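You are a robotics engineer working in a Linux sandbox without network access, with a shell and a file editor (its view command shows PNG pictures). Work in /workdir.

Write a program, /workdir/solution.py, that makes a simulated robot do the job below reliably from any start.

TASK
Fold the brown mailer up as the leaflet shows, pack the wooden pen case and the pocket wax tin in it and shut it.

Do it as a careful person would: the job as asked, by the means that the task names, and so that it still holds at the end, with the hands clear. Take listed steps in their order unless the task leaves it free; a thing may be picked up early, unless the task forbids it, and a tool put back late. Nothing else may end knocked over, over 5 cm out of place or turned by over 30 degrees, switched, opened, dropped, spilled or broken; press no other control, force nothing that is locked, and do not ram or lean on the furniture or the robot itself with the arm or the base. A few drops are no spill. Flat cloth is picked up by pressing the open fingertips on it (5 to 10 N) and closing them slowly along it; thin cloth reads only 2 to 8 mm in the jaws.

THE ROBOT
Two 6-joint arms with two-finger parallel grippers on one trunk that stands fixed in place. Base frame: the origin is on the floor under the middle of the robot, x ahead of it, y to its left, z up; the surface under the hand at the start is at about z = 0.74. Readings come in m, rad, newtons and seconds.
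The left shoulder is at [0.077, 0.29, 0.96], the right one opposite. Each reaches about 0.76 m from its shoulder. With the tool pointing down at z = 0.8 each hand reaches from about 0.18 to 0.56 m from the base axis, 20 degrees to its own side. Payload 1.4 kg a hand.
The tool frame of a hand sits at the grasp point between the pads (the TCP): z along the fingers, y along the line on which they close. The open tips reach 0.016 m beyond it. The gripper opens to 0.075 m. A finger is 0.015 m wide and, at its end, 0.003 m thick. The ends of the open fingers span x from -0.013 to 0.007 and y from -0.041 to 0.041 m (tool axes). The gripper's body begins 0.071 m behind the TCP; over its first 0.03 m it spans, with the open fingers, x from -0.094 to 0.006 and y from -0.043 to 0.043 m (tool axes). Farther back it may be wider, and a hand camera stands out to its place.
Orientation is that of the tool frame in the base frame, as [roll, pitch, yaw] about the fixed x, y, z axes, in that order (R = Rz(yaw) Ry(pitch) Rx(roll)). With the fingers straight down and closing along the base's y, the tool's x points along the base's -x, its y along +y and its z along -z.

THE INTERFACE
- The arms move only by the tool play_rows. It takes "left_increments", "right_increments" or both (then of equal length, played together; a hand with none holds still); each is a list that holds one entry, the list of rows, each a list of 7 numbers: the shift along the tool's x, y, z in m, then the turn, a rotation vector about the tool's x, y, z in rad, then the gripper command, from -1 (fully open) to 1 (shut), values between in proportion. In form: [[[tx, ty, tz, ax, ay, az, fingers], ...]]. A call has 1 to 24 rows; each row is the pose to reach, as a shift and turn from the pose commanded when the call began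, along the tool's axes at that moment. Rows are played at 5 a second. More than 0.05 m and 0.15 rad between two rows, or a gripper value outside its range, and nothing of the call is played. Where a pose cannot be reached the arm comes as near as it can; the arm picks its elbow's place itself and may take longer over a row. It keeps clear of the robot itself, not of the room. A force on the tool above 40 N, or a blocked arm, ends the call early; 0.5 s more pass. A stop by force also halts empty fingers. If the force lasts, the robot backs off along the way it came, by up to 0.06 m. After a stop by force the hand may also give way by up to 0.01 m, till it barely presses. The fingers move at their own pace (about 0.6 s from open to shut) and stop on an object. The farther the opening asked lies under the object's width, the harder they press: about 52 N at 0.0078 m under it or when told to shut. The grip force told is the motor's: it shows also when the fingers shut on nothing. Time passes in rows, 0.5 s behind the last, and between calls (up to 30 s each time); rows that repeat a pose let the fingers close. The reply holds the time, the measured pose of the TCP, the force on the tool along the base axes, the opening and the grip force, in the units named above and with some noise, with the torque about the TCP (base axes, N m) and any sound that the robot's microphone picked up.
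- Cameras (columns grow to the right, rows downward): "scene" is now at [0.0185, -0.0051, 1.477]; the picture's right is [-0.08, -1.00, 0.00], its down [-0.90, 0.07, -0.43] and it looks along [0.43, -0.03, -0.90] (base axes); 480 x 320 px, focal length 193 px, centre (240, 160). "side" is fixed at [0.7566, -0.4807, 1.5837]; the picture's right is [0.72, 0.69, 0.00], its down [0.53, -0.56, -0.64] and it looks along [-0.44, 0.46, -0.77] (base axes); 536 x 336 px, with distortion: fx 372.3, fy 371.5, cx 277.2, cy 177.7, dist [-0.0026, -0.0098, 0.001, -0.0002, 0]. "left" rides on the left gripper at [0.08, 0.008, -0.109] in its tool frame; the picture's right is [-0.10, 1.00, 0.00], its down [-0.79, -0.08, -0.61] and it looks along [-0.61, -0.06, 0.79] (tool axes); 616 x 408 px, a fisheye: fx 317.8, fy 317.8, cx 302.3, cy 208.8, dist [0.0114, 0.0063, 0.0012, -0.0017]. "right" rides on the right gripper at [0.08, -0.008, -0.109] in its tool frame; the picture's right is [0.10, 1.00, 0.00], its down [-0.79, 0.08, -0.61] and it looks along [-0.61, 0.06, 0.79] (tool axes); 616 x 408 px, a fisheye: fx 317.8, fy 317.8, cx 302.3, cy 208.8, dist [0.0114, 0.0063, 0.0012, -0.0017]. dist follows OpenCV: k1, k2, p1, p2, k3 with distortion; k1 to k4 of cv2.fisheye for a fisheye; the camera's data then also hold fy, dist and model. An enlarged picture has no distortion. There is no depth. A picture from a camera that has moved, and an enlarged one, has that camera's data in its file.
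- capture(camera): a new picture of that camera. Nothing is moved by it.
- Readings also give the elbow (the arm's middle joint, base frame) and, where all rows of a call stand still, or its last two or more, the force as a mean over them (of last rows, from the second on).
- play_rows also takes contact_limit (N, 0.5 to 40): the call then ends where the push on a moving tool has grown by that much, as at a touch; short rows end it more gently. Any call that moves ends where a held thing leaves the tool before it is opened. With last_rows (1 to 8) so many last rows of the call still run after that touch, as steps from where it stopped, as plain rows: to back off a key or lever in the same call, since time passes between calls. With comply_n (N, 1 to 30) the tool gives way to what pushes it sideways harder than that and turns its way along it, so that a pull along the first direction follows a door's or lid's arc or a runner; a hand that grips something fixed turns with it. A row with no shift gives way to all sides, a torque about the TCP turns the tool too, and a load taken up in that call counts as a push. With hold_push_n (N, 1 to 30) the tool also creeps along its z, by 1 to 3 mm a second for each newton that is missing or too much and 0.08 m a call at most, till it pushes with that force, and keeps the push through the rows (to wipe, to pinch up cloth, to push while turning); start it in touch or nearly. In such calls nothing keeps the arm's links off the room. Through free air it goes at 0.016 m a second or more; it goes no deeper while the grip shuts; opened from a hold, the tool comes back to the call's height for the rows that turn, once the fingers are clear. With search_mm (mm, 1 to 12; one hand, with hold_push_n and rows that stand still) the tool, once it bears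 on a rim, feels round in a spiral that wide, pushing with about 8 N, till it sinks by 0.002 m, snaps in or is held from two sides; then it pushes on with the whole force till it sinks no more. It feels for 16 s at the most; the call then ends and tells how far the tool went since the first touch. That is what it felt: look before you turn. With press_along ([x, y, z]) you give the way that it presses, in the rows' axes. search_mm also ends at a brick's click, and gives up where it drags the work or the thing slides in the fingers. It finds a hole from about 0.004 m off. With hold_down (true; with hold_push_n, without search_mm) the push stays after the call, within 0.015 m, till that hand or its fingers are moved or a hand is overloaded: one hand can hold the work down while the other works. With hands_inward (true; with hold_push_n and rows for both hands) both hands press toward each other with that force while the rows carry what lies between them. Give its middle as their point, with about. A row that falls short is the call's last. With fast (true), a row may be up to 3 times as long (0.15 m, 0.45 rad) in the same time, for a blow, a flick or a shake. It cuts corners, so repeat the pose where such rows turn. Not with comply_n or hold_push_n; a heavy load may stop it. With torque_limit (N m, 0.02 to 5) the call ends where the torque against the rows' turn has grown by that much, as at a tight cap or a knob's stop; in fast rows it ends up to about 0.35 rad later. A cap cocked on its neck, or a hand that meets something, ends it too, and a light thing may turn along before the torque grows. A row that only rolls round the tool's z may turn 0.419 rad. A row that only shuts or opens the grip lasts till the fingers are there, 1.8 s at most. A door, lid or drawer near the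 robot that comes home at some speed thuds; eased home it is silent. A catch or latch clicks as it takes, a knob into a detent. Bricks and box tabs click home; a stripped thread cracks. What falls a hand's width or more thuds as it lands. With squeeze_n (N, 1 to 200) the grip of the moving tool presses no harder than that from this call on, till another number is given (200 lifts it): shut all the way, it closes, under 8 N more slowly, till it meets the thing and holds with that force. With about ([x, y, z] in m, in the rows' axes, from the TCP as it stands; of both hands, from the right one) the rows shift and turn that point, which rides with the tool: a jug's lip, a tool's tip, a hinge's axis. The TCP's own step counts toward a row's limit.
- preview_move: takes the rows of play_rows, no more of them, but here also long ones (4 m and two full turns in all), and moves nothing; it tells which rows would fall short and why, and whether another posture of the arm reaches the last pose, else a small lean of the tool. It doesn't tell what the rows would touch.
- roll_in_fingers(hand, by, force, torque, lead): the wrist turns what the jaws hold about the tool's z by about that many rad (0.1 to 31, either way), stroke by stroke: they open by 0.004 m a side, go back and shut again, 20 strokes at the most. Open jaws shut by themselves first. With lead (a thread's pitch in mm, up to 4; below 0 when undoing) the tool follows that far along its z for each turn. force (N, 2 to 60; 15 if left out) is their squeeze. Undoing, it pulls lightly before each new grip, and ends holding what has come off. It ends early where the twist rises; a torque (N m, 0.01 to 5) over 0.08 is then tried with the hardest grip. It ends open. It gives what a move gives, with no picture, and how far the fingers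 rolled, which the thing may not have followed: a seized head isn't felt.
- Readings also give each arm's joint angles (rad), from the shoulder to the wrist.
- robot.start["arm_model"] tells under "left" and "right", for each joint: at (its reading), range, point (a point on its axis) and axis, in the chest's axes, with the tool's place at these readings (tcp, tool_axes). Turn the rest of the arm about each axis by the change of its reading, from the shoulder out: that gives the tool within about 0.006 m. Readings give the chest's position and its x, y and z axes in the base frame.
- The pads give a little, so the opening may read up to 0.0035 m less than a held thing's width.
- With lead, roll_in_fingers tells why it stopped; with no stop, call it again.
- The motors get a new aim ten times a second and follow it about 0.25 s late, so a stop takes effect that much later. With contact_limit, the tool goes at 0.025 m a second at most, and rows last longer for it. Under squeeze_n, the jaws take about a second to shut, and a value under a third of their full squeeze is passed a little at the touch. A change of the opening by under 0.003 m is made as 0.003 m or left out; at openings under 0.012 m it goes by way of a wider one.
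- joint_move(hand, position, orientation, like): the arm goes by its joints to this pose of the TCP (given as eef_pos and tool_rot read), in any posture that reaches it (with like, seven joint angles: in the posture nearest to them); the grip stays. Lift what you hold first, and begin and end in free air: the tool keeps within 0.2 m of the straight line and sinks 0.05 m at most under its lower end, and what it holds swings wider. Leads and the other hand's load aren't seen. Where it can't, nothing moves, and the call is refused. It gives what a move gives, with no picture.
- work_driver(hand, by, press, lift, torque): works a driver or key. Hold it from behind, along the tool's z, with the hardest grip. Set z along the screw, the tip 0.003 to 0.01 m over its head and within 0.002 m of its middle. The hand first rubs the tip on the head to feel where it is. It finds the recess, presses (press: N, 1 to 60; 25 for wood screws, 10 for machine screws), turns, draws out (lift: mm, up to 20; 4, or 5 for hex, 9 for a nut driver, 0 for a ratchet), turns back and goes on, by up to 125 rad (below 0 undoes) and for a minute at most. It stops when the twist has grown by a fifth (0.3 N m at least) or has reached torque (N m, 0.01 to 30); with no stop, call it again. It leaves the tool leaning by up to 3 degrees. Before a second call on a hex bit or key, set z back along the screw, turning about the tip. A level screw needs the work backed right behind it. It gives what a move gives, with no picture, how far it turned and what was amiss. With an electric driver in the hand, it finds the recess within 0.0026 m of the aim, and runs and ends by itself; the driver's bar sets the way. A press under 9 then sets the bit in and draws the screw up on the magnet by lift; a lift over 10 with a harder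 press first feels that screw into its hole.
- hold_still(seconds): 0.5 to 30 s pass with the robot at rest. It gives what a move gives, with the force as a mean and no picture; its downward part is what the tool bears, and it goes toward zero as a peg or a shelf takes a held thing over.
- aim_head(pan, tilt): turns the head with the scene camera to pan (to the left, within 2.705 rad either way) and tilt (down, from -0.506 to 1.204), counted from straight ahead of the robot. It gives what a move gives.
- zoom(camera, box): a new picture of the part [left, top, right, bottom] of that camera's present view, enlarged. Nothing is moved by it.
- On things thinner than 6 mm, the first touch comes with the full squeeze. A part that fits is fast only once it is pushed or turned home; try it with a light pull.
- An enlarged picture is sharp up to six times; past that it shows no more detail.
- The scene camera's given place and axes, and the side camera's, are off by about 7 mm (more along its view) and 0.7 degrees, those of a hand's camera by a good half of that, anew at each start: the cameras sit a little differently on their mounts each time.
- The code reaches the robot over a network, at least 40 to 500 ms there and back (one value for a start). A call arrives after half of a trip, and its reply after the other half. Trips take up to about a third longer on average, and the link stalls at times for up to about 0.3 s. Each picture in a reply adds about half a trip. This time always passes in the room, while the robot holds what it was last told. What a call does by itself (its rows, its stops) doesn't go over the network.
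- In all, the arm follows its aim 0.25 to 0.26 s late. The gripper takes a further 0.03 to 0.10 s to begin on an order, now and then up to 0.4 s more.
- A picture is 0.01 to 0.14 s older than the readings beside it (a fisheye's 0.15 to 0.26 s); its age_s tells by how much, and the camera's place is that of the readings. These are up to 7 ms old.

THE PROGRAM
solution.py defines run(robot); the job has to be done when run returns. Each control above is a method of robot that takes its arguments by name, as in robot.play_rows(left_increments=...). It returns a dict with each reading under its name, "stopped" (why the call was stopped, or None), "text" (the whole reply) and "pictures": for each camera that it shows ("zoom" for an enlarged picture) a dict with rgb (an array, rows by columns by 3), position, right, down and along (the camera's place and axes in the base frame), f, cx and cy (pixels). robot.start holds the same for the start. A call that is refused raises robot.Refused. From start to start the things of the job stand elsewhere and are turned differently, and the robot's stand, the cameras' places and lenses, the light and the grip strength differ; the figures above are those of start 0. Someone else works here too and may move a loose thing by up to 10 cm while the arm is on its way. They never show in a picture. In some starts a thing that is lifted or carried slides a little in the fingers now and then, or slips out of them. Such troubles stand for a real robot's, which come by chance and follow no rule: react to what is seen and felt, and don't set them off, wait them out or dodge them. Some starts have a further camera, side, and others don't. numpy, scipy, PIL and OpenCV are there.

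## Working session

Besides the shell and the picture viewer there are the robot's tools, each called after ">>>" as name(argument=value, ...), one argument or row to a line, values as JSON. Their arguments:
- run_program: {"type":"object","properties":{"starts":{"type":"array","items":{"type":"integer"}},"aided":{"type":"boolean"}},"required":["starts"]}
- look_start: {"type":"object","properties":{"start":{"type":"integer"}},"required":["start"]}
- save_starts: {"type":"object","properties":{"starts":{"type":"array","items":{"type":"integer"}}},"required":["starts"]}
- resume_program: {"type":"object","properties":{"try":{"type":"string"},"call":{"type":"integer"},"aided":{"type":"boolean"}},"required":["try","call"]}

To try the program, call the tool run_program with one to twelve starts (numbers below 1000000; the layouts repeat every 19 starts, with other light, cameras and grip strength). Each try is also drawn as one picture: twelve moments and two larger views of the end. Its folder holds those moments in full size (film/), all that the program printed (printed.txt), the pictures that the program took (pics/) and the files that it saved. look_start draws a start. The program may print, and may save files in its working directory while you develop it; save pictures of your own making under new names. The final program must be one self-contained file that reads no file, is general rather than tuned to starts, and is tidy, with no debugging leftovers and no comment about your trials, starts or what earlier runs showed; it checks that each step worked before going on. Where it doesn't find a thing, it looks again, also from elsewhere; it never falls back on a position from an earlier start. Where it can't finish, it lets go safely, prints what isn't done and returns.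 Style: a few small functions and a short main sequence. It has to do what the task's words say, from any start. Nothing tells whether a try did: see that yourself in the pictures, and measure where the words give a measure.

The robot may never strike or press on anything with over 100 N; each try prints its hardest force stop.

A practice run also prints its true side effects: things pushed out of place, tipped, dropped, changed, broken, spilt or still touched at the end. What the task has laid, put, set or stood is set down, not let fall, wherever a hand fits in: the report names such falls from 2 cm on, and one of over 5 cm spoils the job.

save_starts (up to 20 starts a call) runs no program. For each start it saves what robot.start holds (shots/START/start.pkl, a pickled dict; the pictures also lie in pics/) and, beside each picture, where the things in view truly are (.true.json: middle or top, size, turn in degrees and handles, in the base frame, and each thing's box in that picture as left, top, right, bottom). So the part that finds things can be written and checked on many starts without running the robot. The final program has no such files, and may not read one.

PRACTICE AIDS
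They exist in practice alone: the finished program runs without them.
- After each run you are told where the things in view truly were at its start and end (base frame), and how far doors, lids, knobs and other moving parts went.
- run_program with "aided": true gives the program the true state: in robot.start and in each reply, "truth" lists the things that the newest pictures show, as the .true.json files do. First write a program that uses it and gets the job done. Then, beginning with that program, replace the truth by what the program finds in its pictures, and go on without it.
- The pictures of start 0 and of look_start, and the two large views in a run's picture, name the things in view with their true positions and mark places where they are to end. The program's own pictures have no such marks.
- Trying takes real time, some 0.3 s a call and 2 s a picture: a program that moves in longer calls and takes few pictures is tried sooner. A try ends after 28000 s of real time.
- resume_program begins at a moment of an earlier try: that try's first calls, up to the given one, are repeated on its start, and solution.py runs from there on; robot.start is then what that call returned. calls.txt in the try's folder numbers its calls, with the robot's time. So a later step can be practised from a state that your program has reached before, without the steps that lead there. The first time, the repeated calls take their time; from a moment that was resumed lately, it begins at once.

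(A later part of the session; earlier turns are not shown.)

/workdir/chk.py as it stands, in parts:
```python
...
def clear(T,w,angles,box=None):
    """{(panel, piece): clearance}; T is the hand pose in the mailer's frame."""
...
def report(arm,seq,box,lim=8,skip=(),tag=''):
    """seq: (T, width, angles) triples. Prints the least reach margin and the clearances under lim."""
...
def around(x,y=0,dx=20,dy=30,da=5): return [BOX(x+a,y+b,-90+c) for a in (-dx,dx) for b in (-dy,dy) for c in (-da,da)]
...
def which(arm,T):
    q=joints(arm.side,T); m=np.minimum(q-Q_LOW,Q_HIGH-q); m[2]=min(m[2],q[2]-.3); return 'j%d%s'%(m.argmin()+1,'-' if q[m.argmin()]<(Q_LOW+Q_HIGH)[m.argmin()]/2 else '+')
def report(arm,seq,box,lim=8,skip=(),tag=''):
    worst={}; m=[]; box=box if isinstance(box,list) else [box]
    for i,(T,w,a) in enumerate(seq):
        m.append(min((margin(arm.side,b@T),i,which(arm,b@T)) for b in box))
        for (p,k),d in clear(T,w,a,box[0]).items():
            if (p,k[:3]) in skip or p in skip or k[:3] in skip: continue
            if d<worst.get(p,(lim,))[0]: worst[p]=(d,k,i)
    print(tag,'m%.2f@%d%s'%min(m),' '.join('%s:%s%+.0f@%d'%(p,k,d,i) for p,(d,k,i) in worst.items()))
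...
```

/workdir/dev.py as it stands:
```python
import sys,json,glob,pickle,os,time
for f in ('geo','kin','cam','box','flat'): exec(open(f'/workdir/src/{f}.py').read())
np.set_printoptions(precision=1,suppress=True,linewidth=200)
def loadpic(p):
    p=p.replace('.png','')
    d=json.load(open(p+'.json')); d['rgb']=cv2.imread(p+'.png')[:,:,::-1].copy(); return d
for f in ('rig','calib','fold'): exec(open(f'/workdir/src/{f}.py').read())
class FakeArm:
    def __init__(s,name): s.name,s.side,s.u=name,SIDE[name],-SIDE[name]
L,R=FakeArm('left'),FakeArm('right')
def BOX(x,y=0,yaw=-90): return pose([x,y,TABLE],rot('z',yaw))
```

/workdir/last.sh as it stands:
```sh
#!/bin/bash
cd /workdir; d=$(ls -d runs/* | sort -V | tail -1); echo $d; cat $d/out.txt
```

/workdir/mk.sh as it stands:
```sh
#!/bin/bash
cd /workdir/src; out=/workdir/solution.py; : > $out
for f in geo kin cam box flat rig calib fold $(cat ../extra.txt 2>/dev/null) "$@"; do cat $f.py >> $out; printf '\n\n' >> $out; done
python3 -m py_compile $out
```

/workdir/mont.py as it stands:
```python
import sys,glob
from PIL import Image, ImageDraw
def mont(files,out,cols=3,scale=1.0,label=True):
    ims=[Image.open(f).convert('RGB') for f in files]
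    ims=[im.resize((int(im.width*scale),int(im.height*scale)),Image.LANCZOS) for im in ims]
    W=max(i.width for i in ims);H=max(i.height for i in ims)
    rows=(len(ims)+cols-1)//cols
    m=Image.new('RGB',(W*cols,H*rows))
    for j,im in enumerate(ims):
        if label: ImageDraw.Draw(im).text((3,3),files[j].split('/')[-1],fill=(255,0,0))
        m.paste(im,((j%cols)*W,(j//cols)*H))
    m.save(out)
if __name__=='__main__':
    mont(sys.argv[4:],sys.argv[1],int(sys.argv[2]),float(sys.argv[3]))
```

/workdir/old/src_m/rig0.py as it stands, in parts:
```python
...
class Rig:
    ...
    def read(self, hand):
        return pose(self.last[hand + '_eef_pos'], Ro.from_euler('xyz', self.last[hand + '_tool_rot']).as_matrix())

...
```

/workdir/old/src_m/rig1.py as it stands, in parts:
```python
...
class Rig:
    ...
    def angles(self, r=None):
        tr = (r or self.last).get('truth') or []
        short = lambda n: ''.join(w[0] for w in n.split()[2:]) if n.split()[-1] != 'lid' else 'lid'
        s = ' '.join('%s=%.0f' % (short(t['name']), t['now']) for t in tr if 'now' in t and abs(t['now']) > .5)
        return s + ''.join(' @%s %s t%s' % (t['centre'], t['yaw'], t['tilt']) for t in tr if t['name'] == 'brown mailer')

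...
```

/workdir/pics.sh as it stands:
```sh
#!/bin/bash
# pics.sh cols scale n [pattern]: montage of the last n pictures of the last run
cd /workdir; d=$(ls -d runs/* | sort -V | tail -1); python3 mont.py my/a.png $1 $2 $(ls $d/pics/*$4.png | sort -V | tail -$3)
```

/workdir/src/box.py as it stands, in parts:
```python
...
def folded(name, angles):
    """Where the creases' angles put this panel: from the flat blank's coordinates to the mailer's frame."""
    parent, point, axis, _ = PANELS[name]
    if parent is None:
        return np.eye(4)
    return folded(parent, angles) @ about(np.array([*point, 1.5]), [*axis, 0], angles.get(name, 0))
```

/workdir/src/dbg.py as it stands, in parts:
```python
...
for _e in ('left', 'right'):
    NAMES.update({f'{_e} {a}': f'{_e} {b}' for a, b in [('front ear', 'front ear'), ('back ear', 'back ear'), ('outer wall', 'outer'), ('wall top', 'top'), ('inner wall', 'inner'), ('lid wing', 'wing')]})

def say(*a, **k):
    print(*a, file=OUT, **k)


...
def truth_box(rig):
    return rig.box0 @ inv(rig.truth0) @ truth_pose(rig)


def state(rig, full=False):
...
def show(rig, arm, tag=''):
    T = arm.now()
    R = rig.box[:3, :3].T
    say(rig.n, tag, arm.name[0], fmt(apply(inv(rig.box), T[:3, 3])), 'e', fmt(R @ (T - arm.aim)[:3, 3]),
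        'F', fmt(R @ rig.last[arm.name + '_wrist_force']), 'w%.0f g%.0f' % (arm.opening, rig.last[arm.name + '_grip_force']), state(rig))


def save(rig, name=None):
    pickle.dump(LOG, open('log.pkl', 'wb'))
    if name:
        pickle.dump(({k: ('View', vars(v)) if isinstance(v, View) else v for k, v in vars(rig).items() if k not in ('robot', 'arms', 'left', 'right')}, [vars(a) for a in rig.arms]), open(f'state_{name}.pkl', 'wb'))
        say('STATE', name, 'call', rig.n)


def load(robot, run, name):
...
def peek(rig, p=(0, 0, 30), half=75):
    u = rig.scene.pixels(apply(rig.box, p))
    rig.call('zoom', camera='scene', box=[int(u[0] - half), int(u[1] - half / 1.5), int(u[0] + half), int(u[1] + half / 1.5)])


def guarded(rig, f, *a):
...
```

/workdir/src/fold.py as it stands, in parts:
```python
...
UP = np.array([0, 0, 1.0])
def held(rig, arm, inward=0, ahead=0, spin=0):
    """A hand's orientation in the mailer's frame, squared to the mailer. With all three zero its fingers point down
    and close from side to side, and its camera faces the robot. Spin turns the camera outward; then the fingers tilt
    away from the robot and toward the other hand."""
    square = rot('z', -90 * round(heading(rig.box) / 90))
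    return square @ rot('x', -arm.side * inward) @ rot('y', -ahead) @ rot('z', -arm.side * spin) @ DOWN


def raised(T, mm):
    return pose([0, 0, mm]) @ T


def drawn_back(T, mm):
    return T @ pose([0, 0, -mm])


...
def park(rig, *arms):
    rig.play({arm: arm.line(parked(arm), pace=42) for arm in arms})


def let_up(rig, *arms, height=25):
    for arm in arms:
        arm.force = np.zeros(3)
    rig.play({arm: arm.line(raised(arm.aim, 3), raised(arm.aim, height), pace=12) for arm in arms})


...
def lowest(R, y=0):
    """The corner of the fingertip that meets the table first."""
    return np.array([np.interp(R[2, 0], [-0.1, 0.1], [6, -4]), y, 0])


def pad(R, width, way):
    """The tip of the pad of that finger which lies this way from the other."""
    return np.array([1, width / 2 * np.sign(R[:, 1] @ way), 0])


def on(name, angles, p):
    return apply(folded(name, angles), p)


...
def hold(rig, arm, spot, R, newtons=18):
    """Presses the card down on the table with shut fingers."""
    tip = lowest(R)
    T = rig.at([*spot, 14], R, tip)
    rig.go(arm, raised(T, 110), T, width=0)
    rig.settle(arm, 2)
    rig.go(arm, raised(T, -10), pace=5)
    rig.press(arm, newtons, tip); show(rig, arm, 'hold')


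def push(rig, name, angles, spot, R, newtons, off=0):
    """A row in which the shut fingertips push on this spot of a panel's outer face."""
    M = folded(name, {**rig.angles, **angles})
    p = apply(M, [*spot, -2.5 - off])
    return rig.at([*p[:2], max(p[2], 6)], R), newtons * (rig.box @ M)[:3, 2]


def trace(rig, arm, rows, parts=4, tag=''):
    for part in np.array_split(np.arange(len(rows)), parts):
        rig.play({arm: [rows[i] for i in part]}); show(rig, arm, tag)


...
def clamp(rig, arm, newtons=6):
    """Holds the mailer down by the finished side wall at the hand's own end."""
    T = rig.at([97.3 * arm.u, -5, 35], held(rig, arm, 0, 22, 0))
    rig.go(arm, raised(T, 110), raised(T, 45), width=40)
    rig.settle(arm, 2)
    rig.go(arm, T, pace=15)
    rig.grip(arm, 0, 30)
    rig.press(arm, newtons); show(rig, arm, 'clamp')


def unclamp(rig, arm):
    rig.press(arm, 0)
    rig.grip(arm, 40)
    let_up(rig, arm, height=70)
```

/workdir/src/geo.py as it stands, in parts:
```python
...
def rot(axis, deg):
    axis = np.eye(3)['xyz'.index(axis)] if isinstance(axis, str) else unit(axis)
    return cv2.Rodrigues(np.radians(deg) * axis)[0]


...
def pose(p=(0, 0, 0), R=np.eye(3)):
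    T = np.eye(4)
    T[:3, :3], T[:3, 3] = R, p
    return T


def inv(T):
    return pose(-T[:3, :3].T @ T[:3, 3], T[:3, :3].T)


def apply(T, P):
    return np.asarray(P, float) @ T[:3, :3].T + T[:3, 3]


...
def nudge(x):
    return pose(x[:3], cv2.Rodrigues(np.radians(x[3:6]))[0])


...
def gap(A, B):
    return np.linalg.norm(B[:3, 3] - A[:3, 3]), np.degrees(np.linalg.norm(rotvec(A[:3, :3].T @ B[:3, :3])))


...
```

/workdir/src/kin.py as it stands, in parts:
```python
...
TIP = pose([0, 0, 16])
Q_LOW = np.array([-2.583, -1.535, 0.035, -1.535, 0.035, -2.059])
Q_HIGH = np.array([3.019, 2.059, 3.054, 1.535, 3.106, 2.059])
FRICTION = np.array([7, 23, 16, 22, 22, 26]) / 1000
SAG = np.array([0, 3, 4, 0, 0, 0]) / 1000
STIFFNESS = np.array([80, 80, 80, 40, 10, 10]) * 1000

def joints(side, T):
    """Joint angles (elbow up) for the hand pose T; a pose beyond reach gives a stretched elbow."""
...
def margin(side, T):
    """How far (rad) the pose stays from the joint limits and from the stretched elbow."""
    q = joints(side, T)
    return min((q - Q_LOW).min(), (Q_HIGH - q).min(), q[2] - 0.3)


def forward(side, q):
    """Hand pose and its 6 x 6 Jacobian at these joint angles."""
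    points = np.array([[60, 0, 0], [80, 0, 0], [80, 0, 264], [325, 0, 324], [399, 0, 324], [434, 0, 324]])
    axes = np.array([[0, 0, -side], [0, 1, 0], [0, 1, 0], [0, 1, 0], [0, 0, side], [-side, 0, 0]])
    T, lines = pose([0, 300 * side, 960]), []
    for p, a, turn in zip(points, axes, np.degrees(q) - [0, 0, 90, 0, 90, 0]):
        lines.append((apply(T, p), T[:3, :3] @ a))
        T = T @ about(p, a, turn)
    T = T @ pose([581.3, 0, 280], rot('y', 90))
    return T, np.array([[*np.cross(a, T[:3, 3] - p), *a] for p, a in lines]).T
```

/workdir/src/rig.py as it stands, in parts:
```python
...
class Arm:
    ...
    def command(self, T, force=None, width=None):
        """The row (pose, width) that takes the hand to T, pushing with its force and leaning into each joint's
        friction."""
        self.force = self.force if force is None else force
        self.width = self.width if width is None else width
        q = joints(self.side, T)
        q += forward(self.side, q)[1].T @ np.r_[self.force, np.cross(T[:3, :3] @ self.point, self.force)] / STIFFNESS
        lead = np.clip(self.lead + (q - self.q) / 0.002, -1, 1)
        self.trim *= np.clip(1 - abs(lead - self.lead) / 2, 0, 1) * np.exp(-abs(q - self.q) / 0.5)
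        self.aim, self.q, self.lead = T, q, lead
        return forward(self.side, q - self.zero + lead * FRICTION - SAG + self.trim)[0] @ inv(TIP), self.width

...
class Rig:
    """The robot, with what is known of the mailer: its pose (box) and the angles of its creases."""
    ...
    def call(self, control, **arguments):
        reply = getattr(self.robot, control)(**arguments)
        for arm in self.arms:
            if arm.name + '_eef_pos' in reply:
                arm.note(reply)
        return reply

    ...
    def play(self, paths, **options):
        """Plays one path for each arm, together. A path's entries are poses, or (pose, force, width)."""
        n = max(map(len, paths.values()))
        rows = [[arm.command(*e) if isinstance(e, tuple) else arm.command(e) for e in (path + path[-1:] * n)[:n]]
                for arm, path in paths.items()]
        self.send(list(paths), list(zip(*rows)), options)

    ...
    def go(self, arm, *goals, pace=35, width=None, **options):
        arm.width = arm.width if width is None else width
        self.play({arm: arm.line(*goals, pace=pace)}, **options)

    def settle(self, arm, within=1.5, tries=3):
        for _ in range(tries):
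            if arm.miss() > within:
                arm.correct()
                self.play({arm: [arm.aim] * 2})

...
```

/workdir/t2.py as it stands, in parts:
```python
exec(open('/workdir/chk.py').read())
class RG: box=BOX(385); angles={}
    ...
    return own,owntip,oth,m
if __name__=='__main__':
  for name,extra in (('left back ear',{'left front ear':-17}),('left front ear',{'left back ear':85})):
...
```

View /workdir/my/a.png

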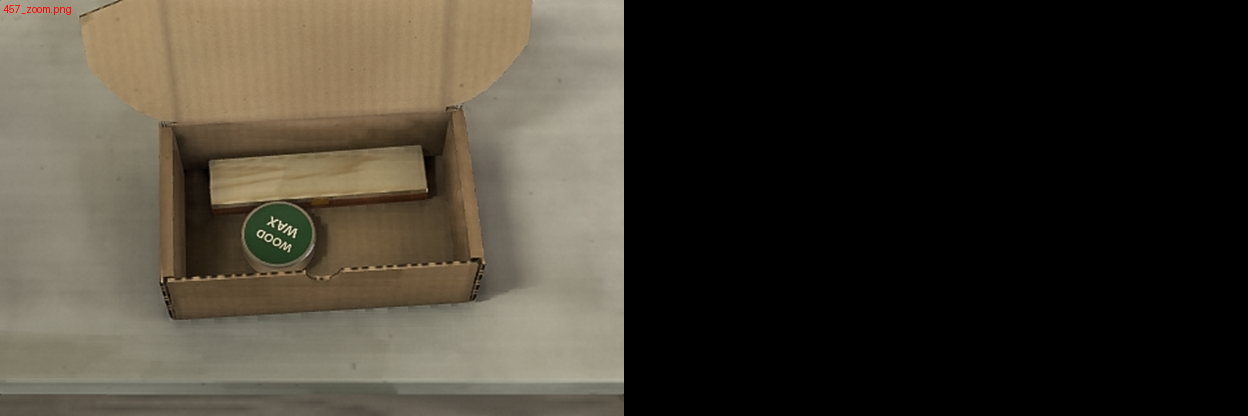

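```bash
cd /workdir
cat > t3.py <<'E'
exec(open('/workdir/chk.py').read())
class RG: box=BOX(388); angles={}
rg=RG()
done={'front':90,'back':90,'lid':-22,'tuck':16}
for e in ('left','right'):
    done.update({e+' front ear':90,e+' back ear':90,e+' outer':90,e+' top':90,e+' inner':90})
B=around(388,0,15,20,5)
def tuckpose(arm,lid,tuck,lean,x=55,r=32):
    M=folded('tuck',{**done,'lid':lid,'tuck':tuck})
    # tool z toward the hinge, leaning; camera outward
    z=np.array([-arm.u*np.sin(np.radians(lean)),-np.cos(np.radians(lean)),0]); xx=np.array([arm.u*np.cos(np.radians(lean)),-np.sin(np.radians(lean)),0])
    return M@pose([x*arm.u,230+r,1.5],np.c_[xx,np.cross(z,xx),z])
if __name__=='__main__':
  for lean in (15,30,45):
    for l1,t1 in ((-22,100),(-35,120),(-45,135),(-30,135)):
        seq=[(tuckpose(L,l,t,lean),3,{**done,'lid':l,'tuck':t}) for l,t in zip(np.linspace(-22,l1,8),np.linspace(16,t1,8))]
        report(L,seq,B,skip=('tuck',),tag=f'lean{lean} lid{l1} tuck{t1}')
  T=tuckpose(L,-22,16,30); print(apply(BOX(388),T[:3,3]), [round(margin(1,BOX(x)@T),2) for x in (350,370,390,410)])
E
python3 t3.py
```

```text
lean15 lid-22 tuck100 m-0.25@0j4+ 
lean15 lid-35 tuck120 m-0.25@0j4+ 
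lean15 lid-45 tuck135 m-0.25@0j4+ 
lean15 lid-30 tuck135 m-0.67@7j4- 
lean30 lid-22 tuck100 m-0.17@0j4+ 
lean30 lid-35 tuck120 m-0.17@0j4+ 
lean30 lid-45 tuck135 m-0.29@7j4- 
lean30 lid-30 tuck135 m-0.71@7j4- front:rail+6@7
lean45 lid-22 tuck100 m-0.05@0j3- 
lean45 lid-35 tuck120 m-0.18@7j4- 
lean45 lid-45 tuck135 m-0.34@7j4- 
lean45 lid-30 tuck135 m-0.72@7j4- front:rail+5@7 lo:rail+6@7 lt:rail+5@7 li:rail+5@7
[490.6  55.  937.7] [np.float64(0.23), np.float64(0.14), np.float64(-0.06), np.float64(-0.12)]
```

```bash
cd /workdir; cat > t4.py <<'E'
exec(open('/workdir/t3.py').read().split("if __name__")[0])
for bx in (360,388):
  B=around(bx,0,12,15,4)
  for lean in (15,30):
    print('x',bx,'lean',lean)
    for l in (-10,-22,-35,-50):
        print(l,' '.join('%d:%.2f%s'%(t,*min((margin(1,b@tuckpose(L,l,t,lean)),which(L,b@tuckpose(L,l,t,lean))) for b in B)) for t in (30,45,60,90,105,120,135)))
E
python3 t4.py
```

```text
x 360 lean 15
-10 30:0.70j4+ 45:0.99j6- 60:0.74j3+ 90:0.24j4- 105:-0.49j4- 120:-0.95j4- 135:-1.15j4-
-22 30:0.30j4+ 45:0.78j4+ 60:0.95j6- 90:0.50j3+ 105:0.08j4- 120:-0.55j4- 135:-0.94j4-
-35 30:-0.21j4+ 45:0.35j4+ 60:0.85j4+ 90:0.74j3+ 105:0.54j3+ 120:-0.03j4- 135:-0.58j4-
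-50 30:-0.35j4+ 45:-0.16j4+ 60:0.33j4+ 90:0.90j6- 105:0.78j3+ 120:0.57j4- 135:-0.05j4-
x 360 lean 30
-10 30:0.90j4+ 45:0.85j3+ 60:0.58j3+ 90:0.08j4- 105:-0.59j4- 120:-0.98j4- 135:-1.16j4-
-22 30:0.54j4+ 45:0.89j6- 60:0.84j3+ 90:0.37j3+ 105:-0.06j4- 120:-0.64j4- 135:-0.96j4-
-35 30:-0.13j4+ 45:0.59j4+ 60:0.87j6- 90:0.58j3+ 105:0.40j3+ 120:-0.15j4- 135:-0.66j4-
-50 30:-0.29j4+ 45:-0.09j4+ 60:0.59j4+ 90:0.82j6- 105:0.62j3+ 120:0.41j4- 135:-0.18j4-
x 388 lean 15
-10 30:0.66j4+ 45:0.95j6- 60:0.81j3+ 90:0.26j4- 105:-0.41j4- 120:-0.85j4- 135:-1.06j4-
-22 30:0.16j4+ 45:0.73j4+ 60:0.92j6- 90:0.58j3+ 105:0.12j4- 120:-0.46j4- 135:-0.84j4-
-35 30:-0.19j4+ 45:0.18j4+ 60:0.80j4+ 90:0.82j6- 105:0.62j3+ 120:0.03j4- 135:-0.49j4-
-50 30:-0.35j4+ 45:-0.15j4+ 60:-0.05j3- 90:0.87j6- 105:0.80j6- 120:0.61j4- 135:0.01j4-
x 388 lean 30
-10 30:0.86j4+ 45:0.86j6- 60:0.66j3+ 90:0.13j4- 105:-0.49j4- 120:-0.88j4- 135:-1.06j4-
-22 30:0.45j4+ 45:0.86j6- 60:0.84j6- 90:0.45j3+ 105:0.01j4- 120:-0.54j4- 135:-0.86j4-
-35 30:-0.13j4+ 45:0.48j4+ 60:0.85j6- 90:0.67j3+ 105:0.49j3+ 120:-0.08j4- 135:-0.56j4-
-50 30:-0.29j4+ 45:-0.08j4+ 60:0.47j4+ 90:0.80j6- 105:0.71j3+ 120:0.46j4- 135:-0.10j4-
```

```bash
cd /workdir; cat > t4.py <<'E'
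exec(open('/workdir/t3.py').read().split("if __name__")[0])
name='left wing'
def score(a,ori,r=42,s=58):
    ang={**done,'tuck':68,'lid':-24+np.interp(a,[0,20,90,160],[0,16,0,-10]),name:a}
    p=on(name,ang,[-(89.5+r),118.6+s,-2.5])
    T=pose(p,held(rg,L,*ori))
    c=clear(T,0,ang,rg.box)
    own=min(d for (pn,k),d in c.items() if pn==sh(name) and k[:3]!='tip')
    owntip=min(d for (pn,k),d in c.items() if pn==sh(name) and k[:3]=='tip')
    oth=min((d,pn,k) for (pn,k),d in c.items() if pn!=sh(name))
    m=min(margin(1,b@T) for b in B)
    return own,owntip,oth,m
res=[]
A=(0,20,55,90,125,160)
for i in (35,50,62):
  for a in (-15,0,15,30,45):
    for s in (0,45,90):
        v=[score(e,(i,a,s)) for e in A]
        res.append(((i,a,s),[min(x[0]+4,x[1]*2+10,x[2][0],x[3]*60) for x in v],v))
for k in range(len(A)): print(' a',A[k],[(o,round(sc[k])) for o,sc,v in sorted(res,key=lambda r:-r[1][k])[:9]])
E
python3 t4.py
```

```text
 a 0 [((35, 45, 90), 4), ((35, 45, 45), 4), ((50, 45, 45), 4), ((62, 45, 90), 4), ((50, 30, 90), 3), ((50, 45, 90), 3), ((62, 45, 0), 3), ((35, 30, 90), 3), ((35, 45, 0), 3)]
 a 20 [((50, 0, 45), 6), ((62, 0, 45), 6), ((50, 0, 0), 5), ((62, 0, 0), 4), ((50, 45, 0), 3), ((35, 45, 90), 3), ((35, 0, 45), 3), ((50, 15, 0), 3), ((50, 30, 0), 3)]
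 a 55 [((62, 0, 45), 10), ((50, 0, 45), 10), ((62, 15, 45), 10), ((50, 15, 45), 9), ((62, 30, 45), 8), ((62, 0, 90), 8), ((62, 0, 0), 7), ((50, 30, 45), 7), ((50, 0, 0), 7)]
 a 90 [((62, 0, 0), 12), ((50, 0, 0), 11), ((62, 15, 45), 11), ((62, 30, 45), 11), ((62, 0, 45), 11), ((35, 0, 0), 10), ((50, 45, 45), 10), ((62, 15, 0), 10), ((50, 30, 45), 10)]
 a 125 [((62, 30, 0), 14), ((62, 30, 45), 13), ((62, 30, 90), 13), ((50, 45, 45), 13), ((50, 30, 0), 13), ((62, 45, 45), 12), ((62, 45, 90), 12), ((62, 15, 90), 12), ((62, 15, 45), 12)]
 a 160 [((62, 30, 45), 12), ((50, 45, 45), 11), ((35, 45, 45), 11), ((35, 45, 0), 11), ((50, 45, 0), 11), ((62, 45, 45), 11), ((62, 45, 0), 10), ((35, 45, 90), 10), ((62, 30, 0), 9)]
```

```bash
cd /workdir; cat > src/lid.py <<'E'
# ---------------------------------------------------------------- the lid

def crease_tuck(rig, arm, lean=22):
    """Pinches the tuck from above and folds it toward the lid."""
    R = rot('z', -arm.u * lean) @ np.array([[arm.u, 0, 0], [0, 0, -1], [0, arm.u, 0]])

    def grip(lid, tuck, r=32):
        return rig.box @ folded('tuck', {**rig.angles, 'lid': lid, 'tuck': tuck}) @ pose([55 * arm.u, 230 + r, 1.5], R)

    lid = rig.angles['lid']
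    path = [grip(np.interp(a, [40, 85, 122], [lid, -26, -50]), a) for a in np.linspace(40, 122, 16)]
    start = pose(grip(lid, rig.angles['tuck'])[:3, 3], path[0][:3, :3])
    rig.go(arm, raised(drawn_back(start, 55), 15), drawn_back(start, 55), width=65)
    rig.settle(arm, 3); show(rig, arm, 'over')
    rig.go(arm, start, pace=15)
    rig.grip(arm, 0, 25); show(rig, arm, 'pinched')
    trace(rig, arm, path, 4, 'fold')
    rig.settle(arm, 3); show(rig, arm, 'settled')
    rig.call('hold_still', seconds=8); show(rig, arm, 'dwell')
    rig.play({arm: path[:4:-1]}); show(rig, arm, 'back')
    rig.grip(arm, 60); show(rig, arm, 'open')
    rig.go(arm, drawn_back(arm.aim, 60), raised(drawn_back(arm.aim, 80), 20), pace=20); show(rig, arm, 'away')


def crease_wing(rig, arm, target=160):
    """Pushes a wing round toward the lid, so far that it springs back to square."""
    name = arm.name + ' wing'

    def row(a, newtons=0, off=0):
        R = held(rig, arm, 58, np.interp(a, [60, 150], [0, 35]), 35)
        lid = rig.angles['lid'] + newtons / 3.5 * np.interp(a, [0, 20, 90, 160], [0, 14, 0, -10])
        return push(rig, name, {name: a, 'lid': lid}, (131 * arm.u, 178), R, newtons, off)

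    start = row(0, 0, 22)[0]
    rig.go(arm, raised(drawn_back(start, 70), 60), drawn_back(start, 70), start, width=0)
    rig.settle(arm, 3); show(rig, arm, 'before')
    rig.go(arm, row(0)[0], pace=15)
    trace(rig, arm, [row(a, 3.5) for a in np.linspace(5, target, 24)], 6, 'wing')
    rig.call('hold_still', seconds=8); show(rig, arm, 'dwell')
    trace(rig, arm, [row(a) for a in np.linspace(target, 55, 9)], 1, 'out')
    rig.go(arm, drawn_back(arm.aim, 70)); show(rig, arm, 'away')
E
cat > src/e10.py <<'E'
def look(rig):
    peek(rig, (0, 40, 100), 70); rig.box = truth_box(rig); rig.angles.update(rig.tr); say(state(rig, True))


def main(rig):
    L, R = rig.arms
    look(rig)
    clamp(rig, R)
    crease_tuck(rig, L)
    park(rig, L)
    unclamp(rig, R); show(rig, R)
    look(rig)
    save(rig, 'tuck')
    hold(rig, R, (45, -15), held(rig, R, 25, 15, 90))
    save(rig, 'held')
    crease_wing(rig, L)
    park(rig, L)
    let_up(rig, R, height=90); park(rig, R)
    look(rig)


def run(robot):
    guarded(load(robot, 53, 'end'), main)
E
sed -i 's/T = rig.at(\[97.3 \* arm.u, -5, 35\], held(rig, arm, 0, 22, 0))/T = rig.at([97.3 * arm.u, -20, 35], held(rig, arm, 0, 25, 0))/' src/fold.py
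echo pack lid > extra.txt; ./mk.sh dbg e10
python3 - <<'E'
exec(open('/workdir/t3.py').read().split("if __name__")[0])
for arm in (L,R):
    Rr = rot('z', -arm.u * 22) @ np.array([[arm.u, 0, 0], [0, 0, -1], [0, arm.u, 0]])
    print(np.linalg.det(Rr)); print(Rr*10); print((inv(folded('tuck',done))@tuckpose(arm,-22,16,22))[:3,:3]*10)
E
```

```text
0.9999999999999999
[[ -9.3   0.    3.7]
 [ -3.7   0.   -9.3]
 [  0.  -10.    0. ]]
[[ -9.3   0.    3.7]
 [ -3.7  -0.   -9.3]
 [ -0.  -10.   -0. ]]
0.9999999999999999
[[ 9.3  0.  -3.7]
 [-3.7  0.  -9.3]
 [ 0.  10.   0. ]]
[[ 9.3  0.  -3.7]
 [-3.7  0.  -9.3]
 [-0.  10.  -0. ]]
```

>>> resume_program(
  try="runs/053_start1",
  call=390,
  aided=true,
)

```text
start 1: the program ran to its end; ended at 814 s after 51 calls; force stops 0; side effects: none; picture: runs/054_start1/film.png
truly, at the start (base frame, m): brown mailer middle [0.46, -0.001, 0.741], turned -90.0 degrees; wooden pen case middle [0.541, -0.45, 0.749], turned -139.0 degrees; brown mailer inside top [0.464, -0.001, 0.743], turned -90.0 degrees; pocket wax tin middle [0.59, 0.239, 0.749], turned 50.0 degrees; brown mailer left inner wall middle [0.46, 0.197, 0.741], turned to 0.0 degrees (shut 90.0, open 0.0); brown mailer left wall top middle [0.46, 0.164, 0.741], turned to 0.0 degrees (shut 90.0, open 0.0); brown mailer left front ear middle [0.373, 0.121, 0.741], turned to -0.0 degrees (shut 90.0, open 0.0); brown mailer right inner wall middle [0.46, -0.2, 0.741], turned to 0.0 degrees (shut 90.0, open 0.0); brown mailer left outer wall middle [0.46, 0.13, 0.741], turned to -0.0 degrees (shut 90.0, open 0.0)
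truly, at the end (base frame, m): brown mailer middle [0.391, 0.004, 0.741], turned -87.0 degrees; wooden pen case middle [0.427, 0.004, 0.752], turned -86.0 degrees; brown mailer inside top [0.395, 0.005, 0.743], turned -87.0 degrees; pocket wax tin middle [0.382, 0.031, 0.752], turned 60.0 degrees; brown mailer left wall top middle [0.386, 0.102, 0.802], turned to 92.1 degrees (shut 90.0, open 0.0); brown mailer right wall top middle [0.396, -0.093, 0.803], turned to 84.1 degrees (shut 90.0, open 0.0); brown mailer left lid wing middle [0.446, 0.097, 0.863], turned to 89.7 degrees (shut 90.0, open 0.0); brown mailer right lid wing middle [0.478, -0.103, 0.854], turned to -1.3 degrees (shut 90.0, open 0.0); brown mailer left outer wall middle [0.386, 0.105, 0.772], turned to 89.5 degrees (shut 90.0, open 0.0); brown mailer right outer wall middle [0.396, -0.096, 0.772], turned to 89.6 degrees (shut 90.0, open 0.0); brown mailer left inner wall middle [0.386, 0.098, 0.772], turned to 87.3 degrees (shut 90.0, open 0.0); brown mailer right inner wall middle [0.396, -0.089, 0.773], turned to 95.2 degrees (shut 90.0, open 0.0); brown mailer left back ear middle [0.418, 0.104, 0.771], turned to 89.5 degrees (shut 90.0, open 0.0); brown mailer front wall middle [0.334, 0.001, 0.772], turned to 89.8 degrees (shut 90.0, open 0.0); brown mailer tuck flap middle [0.476, 0.009, 0.926], turned to 63.5 degrees (shut 90.0, open 0.0); brown mailer lid middle [0.471, 0.009, 0.854], turned to -22.3 degrees (shut 90.0, open 0.0)
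truly, parts that move: brown mailer left inner wall turns from 90 (shut) to 0 (open) degrees: 0 at the start, 0 to 87.3 on the way, 87.3 at the end; brown mailer left wall top turns from 90 (shut) to 0 (open) degrees: 0 at the start, 0 to 92.1 on the way, 92.1 at the end; brown mailer left front ear turns from 90 (shut) to 0 (open) degrees: -0 at the start, -0 to -0 on the way, -0 at the end; brown mailer right inner wall turns from 90 (shut) to 0 (open) degrees: 0 at the start, 0 to 96.3 on the way, 95.2 at the end; brown mailer left outer wall turns from 90 (shut) to 0 (open) degrees: -0 at the start, -0 to 89.6 on the way, 89.5 at the end; brown mailer left lid wing turns from 90 (shut) to 0 (open) degrees: 1.3 at the start, 1.3 to 151.4 on the way, 89.7 at the end; brown mailer right wall top turns from 90 (shut) to 0 (open) degrees: 83.6 at the start, 83.6 to 84.2 on the way, 84.1 at the end; brown mailer right lid wing turns from 90 (shut) to 0 (open) degrees: -1.3 at the start, -1.3 to -1.3 on the way, -1.3 at the end
```

```bash
cd /workdir; ./last.sh; ./pics.sh 2 1.3 2
```

```text
runs/054_start1
ri=96 li=87 rfe~90 rt=84 lt=92 lfe~90 ro=90 lo=90 rbe~90 lbe~90 front=90 back~90 lid=-22 tuck=16 box+0,+0,-0
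397 clamp r 99,-19,34 e 1,1,-1 F -1,-1,9 w9 g28  box-1,+0,-0
399 over l -74,87,246 e 1,2,-1 F 0,1,3 w66 g0  box-1,+0,-0
401 pinched l -55,99,191 e 0,-2,-7 F 0,0,3 w2 g24 lid=-24 tuck=40 box-1,+2,-1
402 fold l -56,78,194 e -1,-5,2 F 2,4,3 w2 g24 lid=-16 tuck=48 box-1,+2,-1
403 fold l -55,76,186 e 0,-3,4 F 1,1,2 w2 g23 lid=-19 tuck=71 box-1,+2,-1
404 fold l -57,94,172 e -2,1,4 F 0,-1,5 w2 g23 lid=-30 tuck=95 box-1,+2,-1
405 fold l -57,114,152 e -2,3,7 F 0,-2,4 w2 g24 back=88 lid=-42 tuck=117 box-1,+2,-1
408 settled l -56,113,151 e -1,2,6 F 1,0,6 w2 g23  box-1,+2,-1
409 dwell l -56,113,150 e -1,2,6 F 0,-1,6 w2 g23  box-1,+2,-1
410 back l -55,81,189 e 0,1,2 F -4,-3,0 w2 g23 back=90 lid=-20 tuck=64 box-1,+2,-1
411 open l -52,77,184 e 3,-3,-4 F -4,-4,-1 w60 g0  box-1,+2,-1
412 away l -85,31,268 e 0,2,6 F -1,0,-3 w60 g0  box-1,+2,-1
416  r 99,-15,106 e 2,5,1 F 0,-1,-4 w40 g0  box+0,+3,-1
ri=95 li=87 rfe~90 rt=84 lt=92 lfe~90 ro=90 lo=90 rbe~90 lbe~90 front=90 back=90 lid=-20 tuck=63 box+0,+0,-0
STATE tuck call 417
423 hold r 41,-15,4 e 2,0,-2 F 4,-3,24 w0 g44  box+0,+0,-0
STATE held call 423
427 before l -131,101,106 e 0,-2,-4 F -1,6,-1 w0 g42  box+0,+0,-0
429 wing l -126,55,123 e 2,3,0 F -3,9,-2 w0 g42 back=91 lid=-6 lw=17 box+0,+0,-0
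430 wing l -115,42,128 e 3,1,1 F -4,8,-3 w0 g42 lw=44 box+0,+0,-0
431 wing l -100,34,134 e 1,-4,3 F -4,6,-1 w0 g43 lid=-8 lw=76 box+0,+0,-0
432 wing l -77,36,136 e 5,-6,3 F -1,5,-1 w0 g42 lid=-21 lw=111 box+0,+0,-0
433 wing l -63,53,132 e 1,-1,1 F -2,2,2 w0 g42 back=89 lid=-26 lw=131 box+0,+0,-0
434 wing l -57,73,118 e -5,1,-5 F -3,-6,3 w0 g42 back=88 lid=-34 lw=150 box+0,+0,-0
435 dwell l -57,75,118 e -5,3,-5 F -3,-7,2 w0 g42 lw=151 box+0,+0,-0
436 out l -117,54,128 e 0,6,-2 F 2,-6,0 w0 g42 lid=-22 lw=90 box+0,+0,-0
437 away l -177,55,160 e -1,7,-6 F 0,-1,-2 w0 g42  box+0,+0,-0
ri=95 li=87 rfe~90 rt=84 lt=92 lfe~90 ro=90 lo=90 rbe~90 lbe~90 front=90 back~89 lid=-22 lw=90 tuck=64 box+0,+0,-0
ri=95 li=87 rfe~90 rt=84 lt=92 lfe~90 ro=90 lo=90 rbe~90 lbe~90 front=90 back~89 lid=-22 lw=90 tuck=64 box+0,+0,-0
STATE end call 441
```

View /workdir/my/a.png

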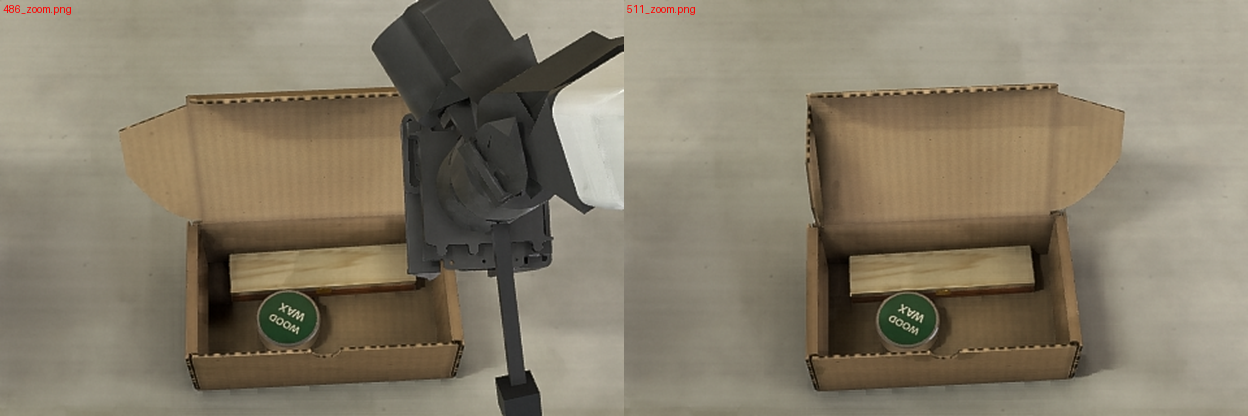

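```bash
cd /workdir
python3 - <<'E'
s=open('src/fold.py').read()
s=s.replace("T = rig.at([*spot, 14], R, tip)","T = raised(rig.at(spot, R, tip), 11)")
open('src/fold.py','w').write(s)
E
cat >> src/lid.py <<'E'


def shut_lid(rig, arm, x=25):
    """One fingertip on the tuck brings the lid over; the jaws then hold the tuck bent while it enters the box, and the
    other fingertip presses the lid home."""
    def spots(lid, tuck):
        angles = {**rig.angles, 'lid': lid, 'tuck': tuck}
        return on('tuck', angles, [x * arm.u, 266, -0.5]), on('lid', angles, [x * arm.u, 197, -0.5])

    def row(p, way, ahead, width, force):
        R = rot('x', ahead) @ held(rig, arm, 15, 0, 90)
        return rig.at(p, R, pad(R, width, [0, way, 0]) + lowest(R)), rig.box[:3, :3] @ force, width

    def over(lid):
        tuck = np.interp(lid, [rig.angles['lid'], 30], [rig.angles['tuck'], 122])
        force = np.interp(lid, [-20, 30], [0.2, 1]) * np.array([0, np.interp(lid, [0, 30], [0, 2.5]), -5.5])
        return row(spots(lid, tuck)[0], -1, -np.interp(lid, [-20, 10], [8, 0]), np.interp(lid, [10, 30], [70, 50]), force)

    def bent(lid, u=0, newtons=3):
        front, back = spots(lid, 122)
        d = back - front
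        return row(back, 1, (1 - u) * np.degrees(np.arctan2(d[2], d[1])) + 10 * u, (1 - u) * np.linalg.norm(d) + 70 * u, -newtons * UP)

    T = over(rig.angles['lid'])[0]
    rig.go(arm, raised(T, 50), raised(T, 18), width=70, squeeze_n=14)
    rig.settle(arm, 2); show(rig, arm, 'over')
    rig.go(arm, T, pace=8)
    trace(rig, arm, [over(a) for a in np.linspace(rig.angles['lid'], 30, 16)], 4, 'over')
    trace(rig, arm, [bent(a) for a in np.linspace(31, 68, 16)], 4, 'bent')
    trace(rig, arm, [bent(68 + 2 * u, u, 3 + 2 * u) for u in np.linspace(0, 1, 6)], 2, 'open')
    trace(rig, arm, [bent(a, 1, 6) for a in np.linspace(72, 90, 8)], 2, 'down')
    for newtons in (10, 15):
        rig.play({arm: [bent(90, 1, newtons)] * 2}); show(rig, arm, 'home')
    rig.call('hold_still', seconds=10)
    let_up(rig, arm, height=70); show(rig, arm, 'away')
E
python3 - <<'E'
s=open('/workdir/src/lid.py').read()
s=s.replace("-np.interp(lid, [-20, 10], [8, 0])","np.interp(lid, [-20, 10], [8, 0])")
open('/workdir/src/lid.py','w').write(s)
exec(open('/workdir/t3.py').read().split("if __name__")[0])
exec(open('/workdir/src/lid.py').read())
class Fake:
    box=BOX(388); angles={**done,'tuck':64,'left wing':90,'right wing':90}
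    at=Rig.at
    def go(s,*a,**k): pass
    settle=play=call=go
seq=[]
def trace(rig,arm,rows,n,tag):
    for T,F,w in rows[::3]+rows[-1:]:
        B=inv(rig.box)@T
        print(tag,B[:3,3],B[:3,2]*10,'w%.0f'%w,'m%.2f'%margin(arm.side,T),which(arm,T),apply(B,[[0,w/2,0],[0,-w/2,0]])[:,1:].ravel())
show=let_up=lambda *a,**k:0
shut_lid(Fake(),L)
E
```

```text
over [-18.2 111.  200.6] [ 2.6  1.3 -9.6] w70 m-0.03 j3- [145.7 205.5  76.4 195.8]
over [-18.2  83.1 194.6] [ 2.6  1.  -9.6] w70 m0.21 j4+ [117.9 198.1  48.2 191.1]
over [-18.2  58.9 182.1] [ 2.6  0.5 -9.6] w70 m0.28 j4+ [ 93.9 183.9  24.  180.3]
over [-18.2  39.8 165.3] [ 2.6  0.  -9.7] w70 m0.33 j4+ [ 74.8 165.4   4.8 165.2]
over [-18.2  21.5 147.7] [ 2.6 -0.  -9.7] w60 m0.45 j4+ [ 51.7 147.7  -8.7 147.7]
over [-18.2   8.1 130. ] [ 2.6 -0.  -9.7] w50 m0.55 j4+ [ 33.1 130.  -16.9 130. ]
over [-18.2   8.1 130. ] [ 2.6 -0.  -9.7] w50 m0.55 j4+ [ 33.1 130.  -16.9 130. ]
bent [-18.2   0.2 130.7] [ 2.6  1.  -9.6] w37 m0.70 j4+ [ 18.6 132.6 -18.2 128.7]
bent [-18.2  -8.1 122.7] [ 2.6  2.2 -9.4] w37 m0.90 j4+ [  9.9 127.  -26.1 118.4]
bent [-18.2 -15.3 113.8] [ 2.6  3.4 -9. ] w37 m1.10 j4+ [  2.  120.4 -32.6 107.2]
bent [-18.2 -21.3 104. ] [ 2.6  4.6 -8.5] w37 m0.99 j3+ [ -4.9 112.8 -37.6  95.2]
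bent [-18.2 -25.9  93.5] [ 2.6  5.6 -7.8] w37 m0.86 j3+ [-10.9 104.3 -41.   82.7]
bent [-18.2 -29.2  82.5] [ 2.6  6.6 -7.1] w37 m0.75 j3+ [-15.7  95.1 -42.7  69.9]
bent [-18.2 -29.2  82.5] [ 2.6  6.6 -7.1] w37 m0.75 j3+ [-15.7  95.1 -42.7  69.9]
open [-18.2 -29.2  82.5] [ 2.6  6.6 -7.1] w37 m0.75 j3+ [-15.7  95.1 -42.7  69.9]
open [-18.2 -41.8  82.5] [ 2.6  3.9 -8.8] w57 m0.97 j3+ [-15.8  94.  -67.8  71.1]
open [-18.2 -50.3  87. ] [ 2.6  1.7 -9.5] w70 m1.01 j4+ [-15.8  93.1 -84.7  80.9]
down [-18.2 -51.2  84.4] [ 2.6  1.7 -9.5] w70 m1.02 j4+ [-16.8  90.5 -85.7  78.4]
down [-18.2 -54.1  74.3] [ 2.6  1.7 -9.5] w70 m1.06 j4+ [-19.6  80.4 -88.5  68.2]
down [-18.2 -55.5  63.8] [ 2.6  1.7 -9.5] w70 m1.10 j4+ [-21.   69.9 -90.   57.7]
down [-18.2 -55.7  60.3] [ 2.6  1.7 -9.5] w70 m1.10 j3+ [-21.2  66.4 -90.2  54.2]
```

```bash
cd /workdir; python3 - <<'E'
s=open('/workdir/src/lid.py').read()
s=s.replace("np.interp(lid, [-20, 10], [8, 0])","np.interp(lid, [-20, 10], [18, 0])").replace("held(rig, arm, 15, 0, 90)","held(rig, arm, 20, 0, 90)").replace("31, 68, 16","31, 67, 16").replace("bent(68 + 2 * u, u,","bent(67 + 1 * u, u,").replace("72, 90, 8","70, 90, 8")
open('/workdir/src/lid.py','w').write(s)
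E
cat > src/e10.py <<'E'
def look(rig):
    peek(rig, (0, 40, 100), 70); rig.box = truth_box(rig); rig.angles.update(rig.tr); say(state(rig, True))


def main(rig):
    L, R = rig.arms
    rig.box = truth_box(rig); rig.angles.update(rig.tr)
    hold(rig, L, (-35, -12, 21), held(rig, L, 25, 15, 90))
    crease_wing(rig, R)
    park(rig, R)
    let_up(rig, L, height=70); park(rig, L)
    look(rig)
    save(rig, 'wings')
    shut_lid(rig, L)
    park(rig, L)
    look(rig)
    rig.call('hold_still', seconds=20)
    look(rig)


def run(robot):
    guarded(load(robot, 54, 'end'), main)
E
./mk.sh dbg e10
```

```text
(no output)
```

>>> resume_program(
  try="runs/054_start1",
  call=441,
  aided=true,
)

```text
start 1: the program ran to its end; ended at 826 s after 6 calls; force stops 0; side effects: order wax is still touched; picture: runs/055_start1/film.png
truly, at the start (base frame, m): brown mailer middle [0.46, -0.001, 0.741], turned -90.0 degrees; wooden pen case middle [0.541, -0.45, 0.749], turned -139.0 degrees; brown mailer inside top [0.464, -0.001, 0.743], turned -90.0 degrees; pocket wax tin middle [0.59, 0.239, 0.749], turned 50.0 degrees; brown mailer left inner wall middle [0.46, 0.197, 0.741], turned to 0.0 degrees (shut 90.0, open 0.0); brown mailer left wall top middle [0.46, 0.164, 0.741], turned to 0.0 degrees (shut 90.0, open 0.0); brown mailer left front ear middle [0.373, 0.121, 0.741], turned to -0.0 degrees (shut 90.0, open 0.0); brown mailer right inner wall middle [0.46, -0.2, 0.741], turned to 0.0 degrees (shut 90.0, open 0.0); brown mailer left outer wall middle [0.46, 0.13, 0.741], turned to -0.0 degrees (shut 90.0, open 0.0)
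truly, at the end (base frame, m): brown mailer middle [0.391, 0.004, 0.741], turned -87.0 degrees; wooden pen case middle [0.427, 0.004, 0.752], turned -86.0 degrees; brown mailer inside top [0.395, 0.005, 0.743], turned -87.0 degrees; pocket wax tin middle [0.382, 0.031, 0.752], turned 60.0 degrees; brown mailer front wall middle [0.334, 0.001, 0.772], turned to 89.8 degrees (shut 90.0, open 0.0); brown mailer left inner wall middle [0.386, 0.098, 0.772], turned to 87.3 degrees (shut 90.0, open 0.0); brown mailer left front ear middle [0.354, 0.1, 0.771], turned to 89.5 degrees (shut 90.0, open 0.0); brown mailer left outer wall middle [0.386, 0.105, 0.772], turned to 89.5 degrees (shut 90.0, open 0.0); brown mailer left wall top middle [0.386, 0.102, 0.802], turned to 92.1 degrees (shut 90.0, open 0.0); brown mailer left back ear middle [0.418, 0.104, 0.771], turned to 89.5 degrees (shut 90.0, open 0.0); brown mailer back wall middle [0.449, 0.008, 0.772], turned to 89.2 degrees (shut 90.0, open 0.0); brown mailer left lid wing middle [0.446, 0.097, 0.863], turned to 89.7 degrees (shut 90.0, open 0.0); brown mailer lid middle [0.471, 0.009, 0.854], turned to -22.3 degrees (shut 90.0, open 0.0); brown mailer right inner wall middle [0.396, -0.089, 0.773], turned to 95.2 degrees (shut 90.0, open 0.0); brown mailer right wall top middle [0.396, -0.093, 0.803], turned to 84.1 degrees (shut 90.0, open 0.0); brown mailer right outer wall middle [0.396, -0.096, 0.772], turned to 89.6 degrees (shut 90.0, open 0.0)
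truly, parts that move: brown mailer left inner wall turns from 90 (shut) to 0 (open) degrees: 0 at the start, 0 to 87.3 on the way, 87.3 at the end; brown mailer left wall top turns from 90 (shut) to 0 (open) degrees: 0 at the start, 0 to 92.1 on the way, 92.1 at the end; brown mailer left front ear turns from 90 (shut) to 0 (open) degrees: -0 at the start, -0 to 89.5 on the way, 89.5 at the end; brown mailer right inner wall turns from 90 (shut) to 0 (open) degrees: 0 at the start, 0 to 96.3 on the way, 95.2 at the end; brown mailer left outer wall turns from 90 (shut) to 0 (open) degrees: -0 at the start, -0 to 89.6 on the way, 89.5 at the end; brown mailer left lid wing turns from 90 (shut) to 0 (open) degrees: 1.3 at the start, 1.3 to 151.4 on the way, 89.7 at the end; brown mailer right wall top turns from 90 (shut) to 0 (open) degrees: 83.6 at the start, 83.6 to 84.2 on the way, 84.1 at the end; brown mailer right lid wing turns from 90 (shut) to 0 (open) degrees: -1.3 at the start, -1.3 to -1.3 on the way, -1.3 at the end
```

```bash
cd /workdir; ./last.sh; ./pics.sh 3 1 3
```

```text
runs/055_start1
446 hold l -32,-14,22 e -2,-2,-3 F -5,-1,27 w0 g42  box+0,+0,-0
447 !! right hand out of reach, approached as far as the arm can: row 10 (row 10: joint 4 at its end (1 is at the shoulder); short by 0.008 m and 0.035 rad)
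TROUBLE a pose was out of reach
ri=95 li=87 rfe~90 rt=84 lt=92 lfe~90 ro=90 lo=90 rbe~90 lbe~90 front=90 back=89 lid=-22 lw=90 tuck=64 box+0,+0,-0
STATE end call 447
```

View /workdir/my/a.png

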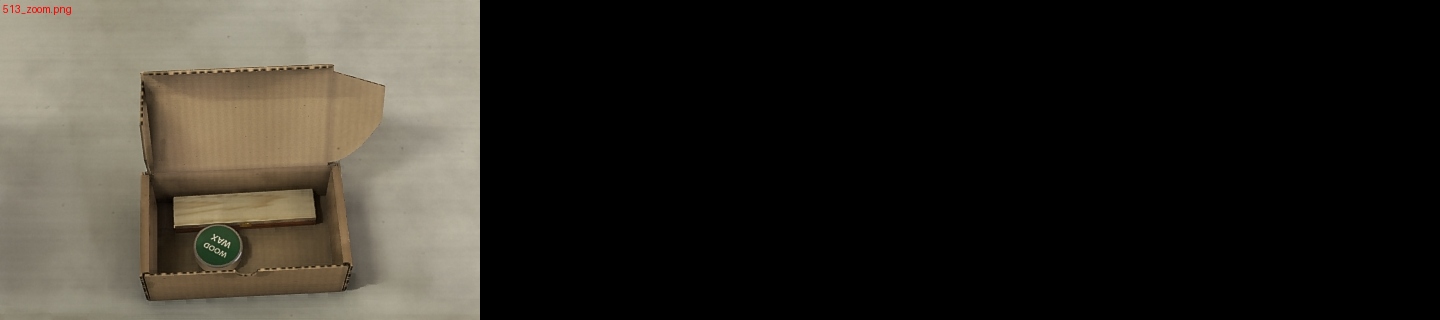

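```bash
cd /workdir; python3 - <<'E'
s=open('src/kin.py').read()
s=s.replace('''    q = joints(side, T)
    return min((q - Q_LOW).min(), (Q_HIGH - q).min(), q[2] - 0.3)
''','''    q = joints(side, T)
    short = gap(forward(side, q)[0], T)[0] if q[2] < 0.3 else 0
    return min((q - Q_LOW).min(), (Q_HIGH - q).min(), q[2] - 0.3 - short / 100)


def reachable(side, T):
    """The pose T, leaned about the fingertips just so far that the arm reaches it with some room."""
    for _ in range(30):
        if margin(side, T) > 0.1:
            break
        T = max((T @ nudge([0, 0, 0, *turn]) for turn in LEANS), key=lambda T: margin(side, T))
    return T
''')
s=s.replace("STIFFNESS = np","LEANS = [(np.cos(a), np.sin(a), 0) for a in np.arange(8) * np.pi / 4] + [(0, 0, 1), (0, 0, -1)]\nSTIFFNESS = np")
open('src/kin.py','w').write(s)
s=open('src/rig.py').read()
s=s.replace("        q = joints(self.side, T)\n        q +=","        T = reachable(self.side, T)\n        q = joints(self.side, T)\n        q +=")
s=s.replace("        return forward(self.side, q - self.zero + lead * FRICTION - SAG + self.trim)[0] @ inv(TIP), self.width","        q = np.clip(q - self.zero + lead * FRICTION - SAG + self.trim, Q_LOW + 0.01, Q_HIGH - 0.01)\n        return forward(self.side, q)[0] @ inv(TIP), self.width")
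open('src/rig.py','w').write(s)
E
./mk.sh dbg e10
```

```text
(no output)
```

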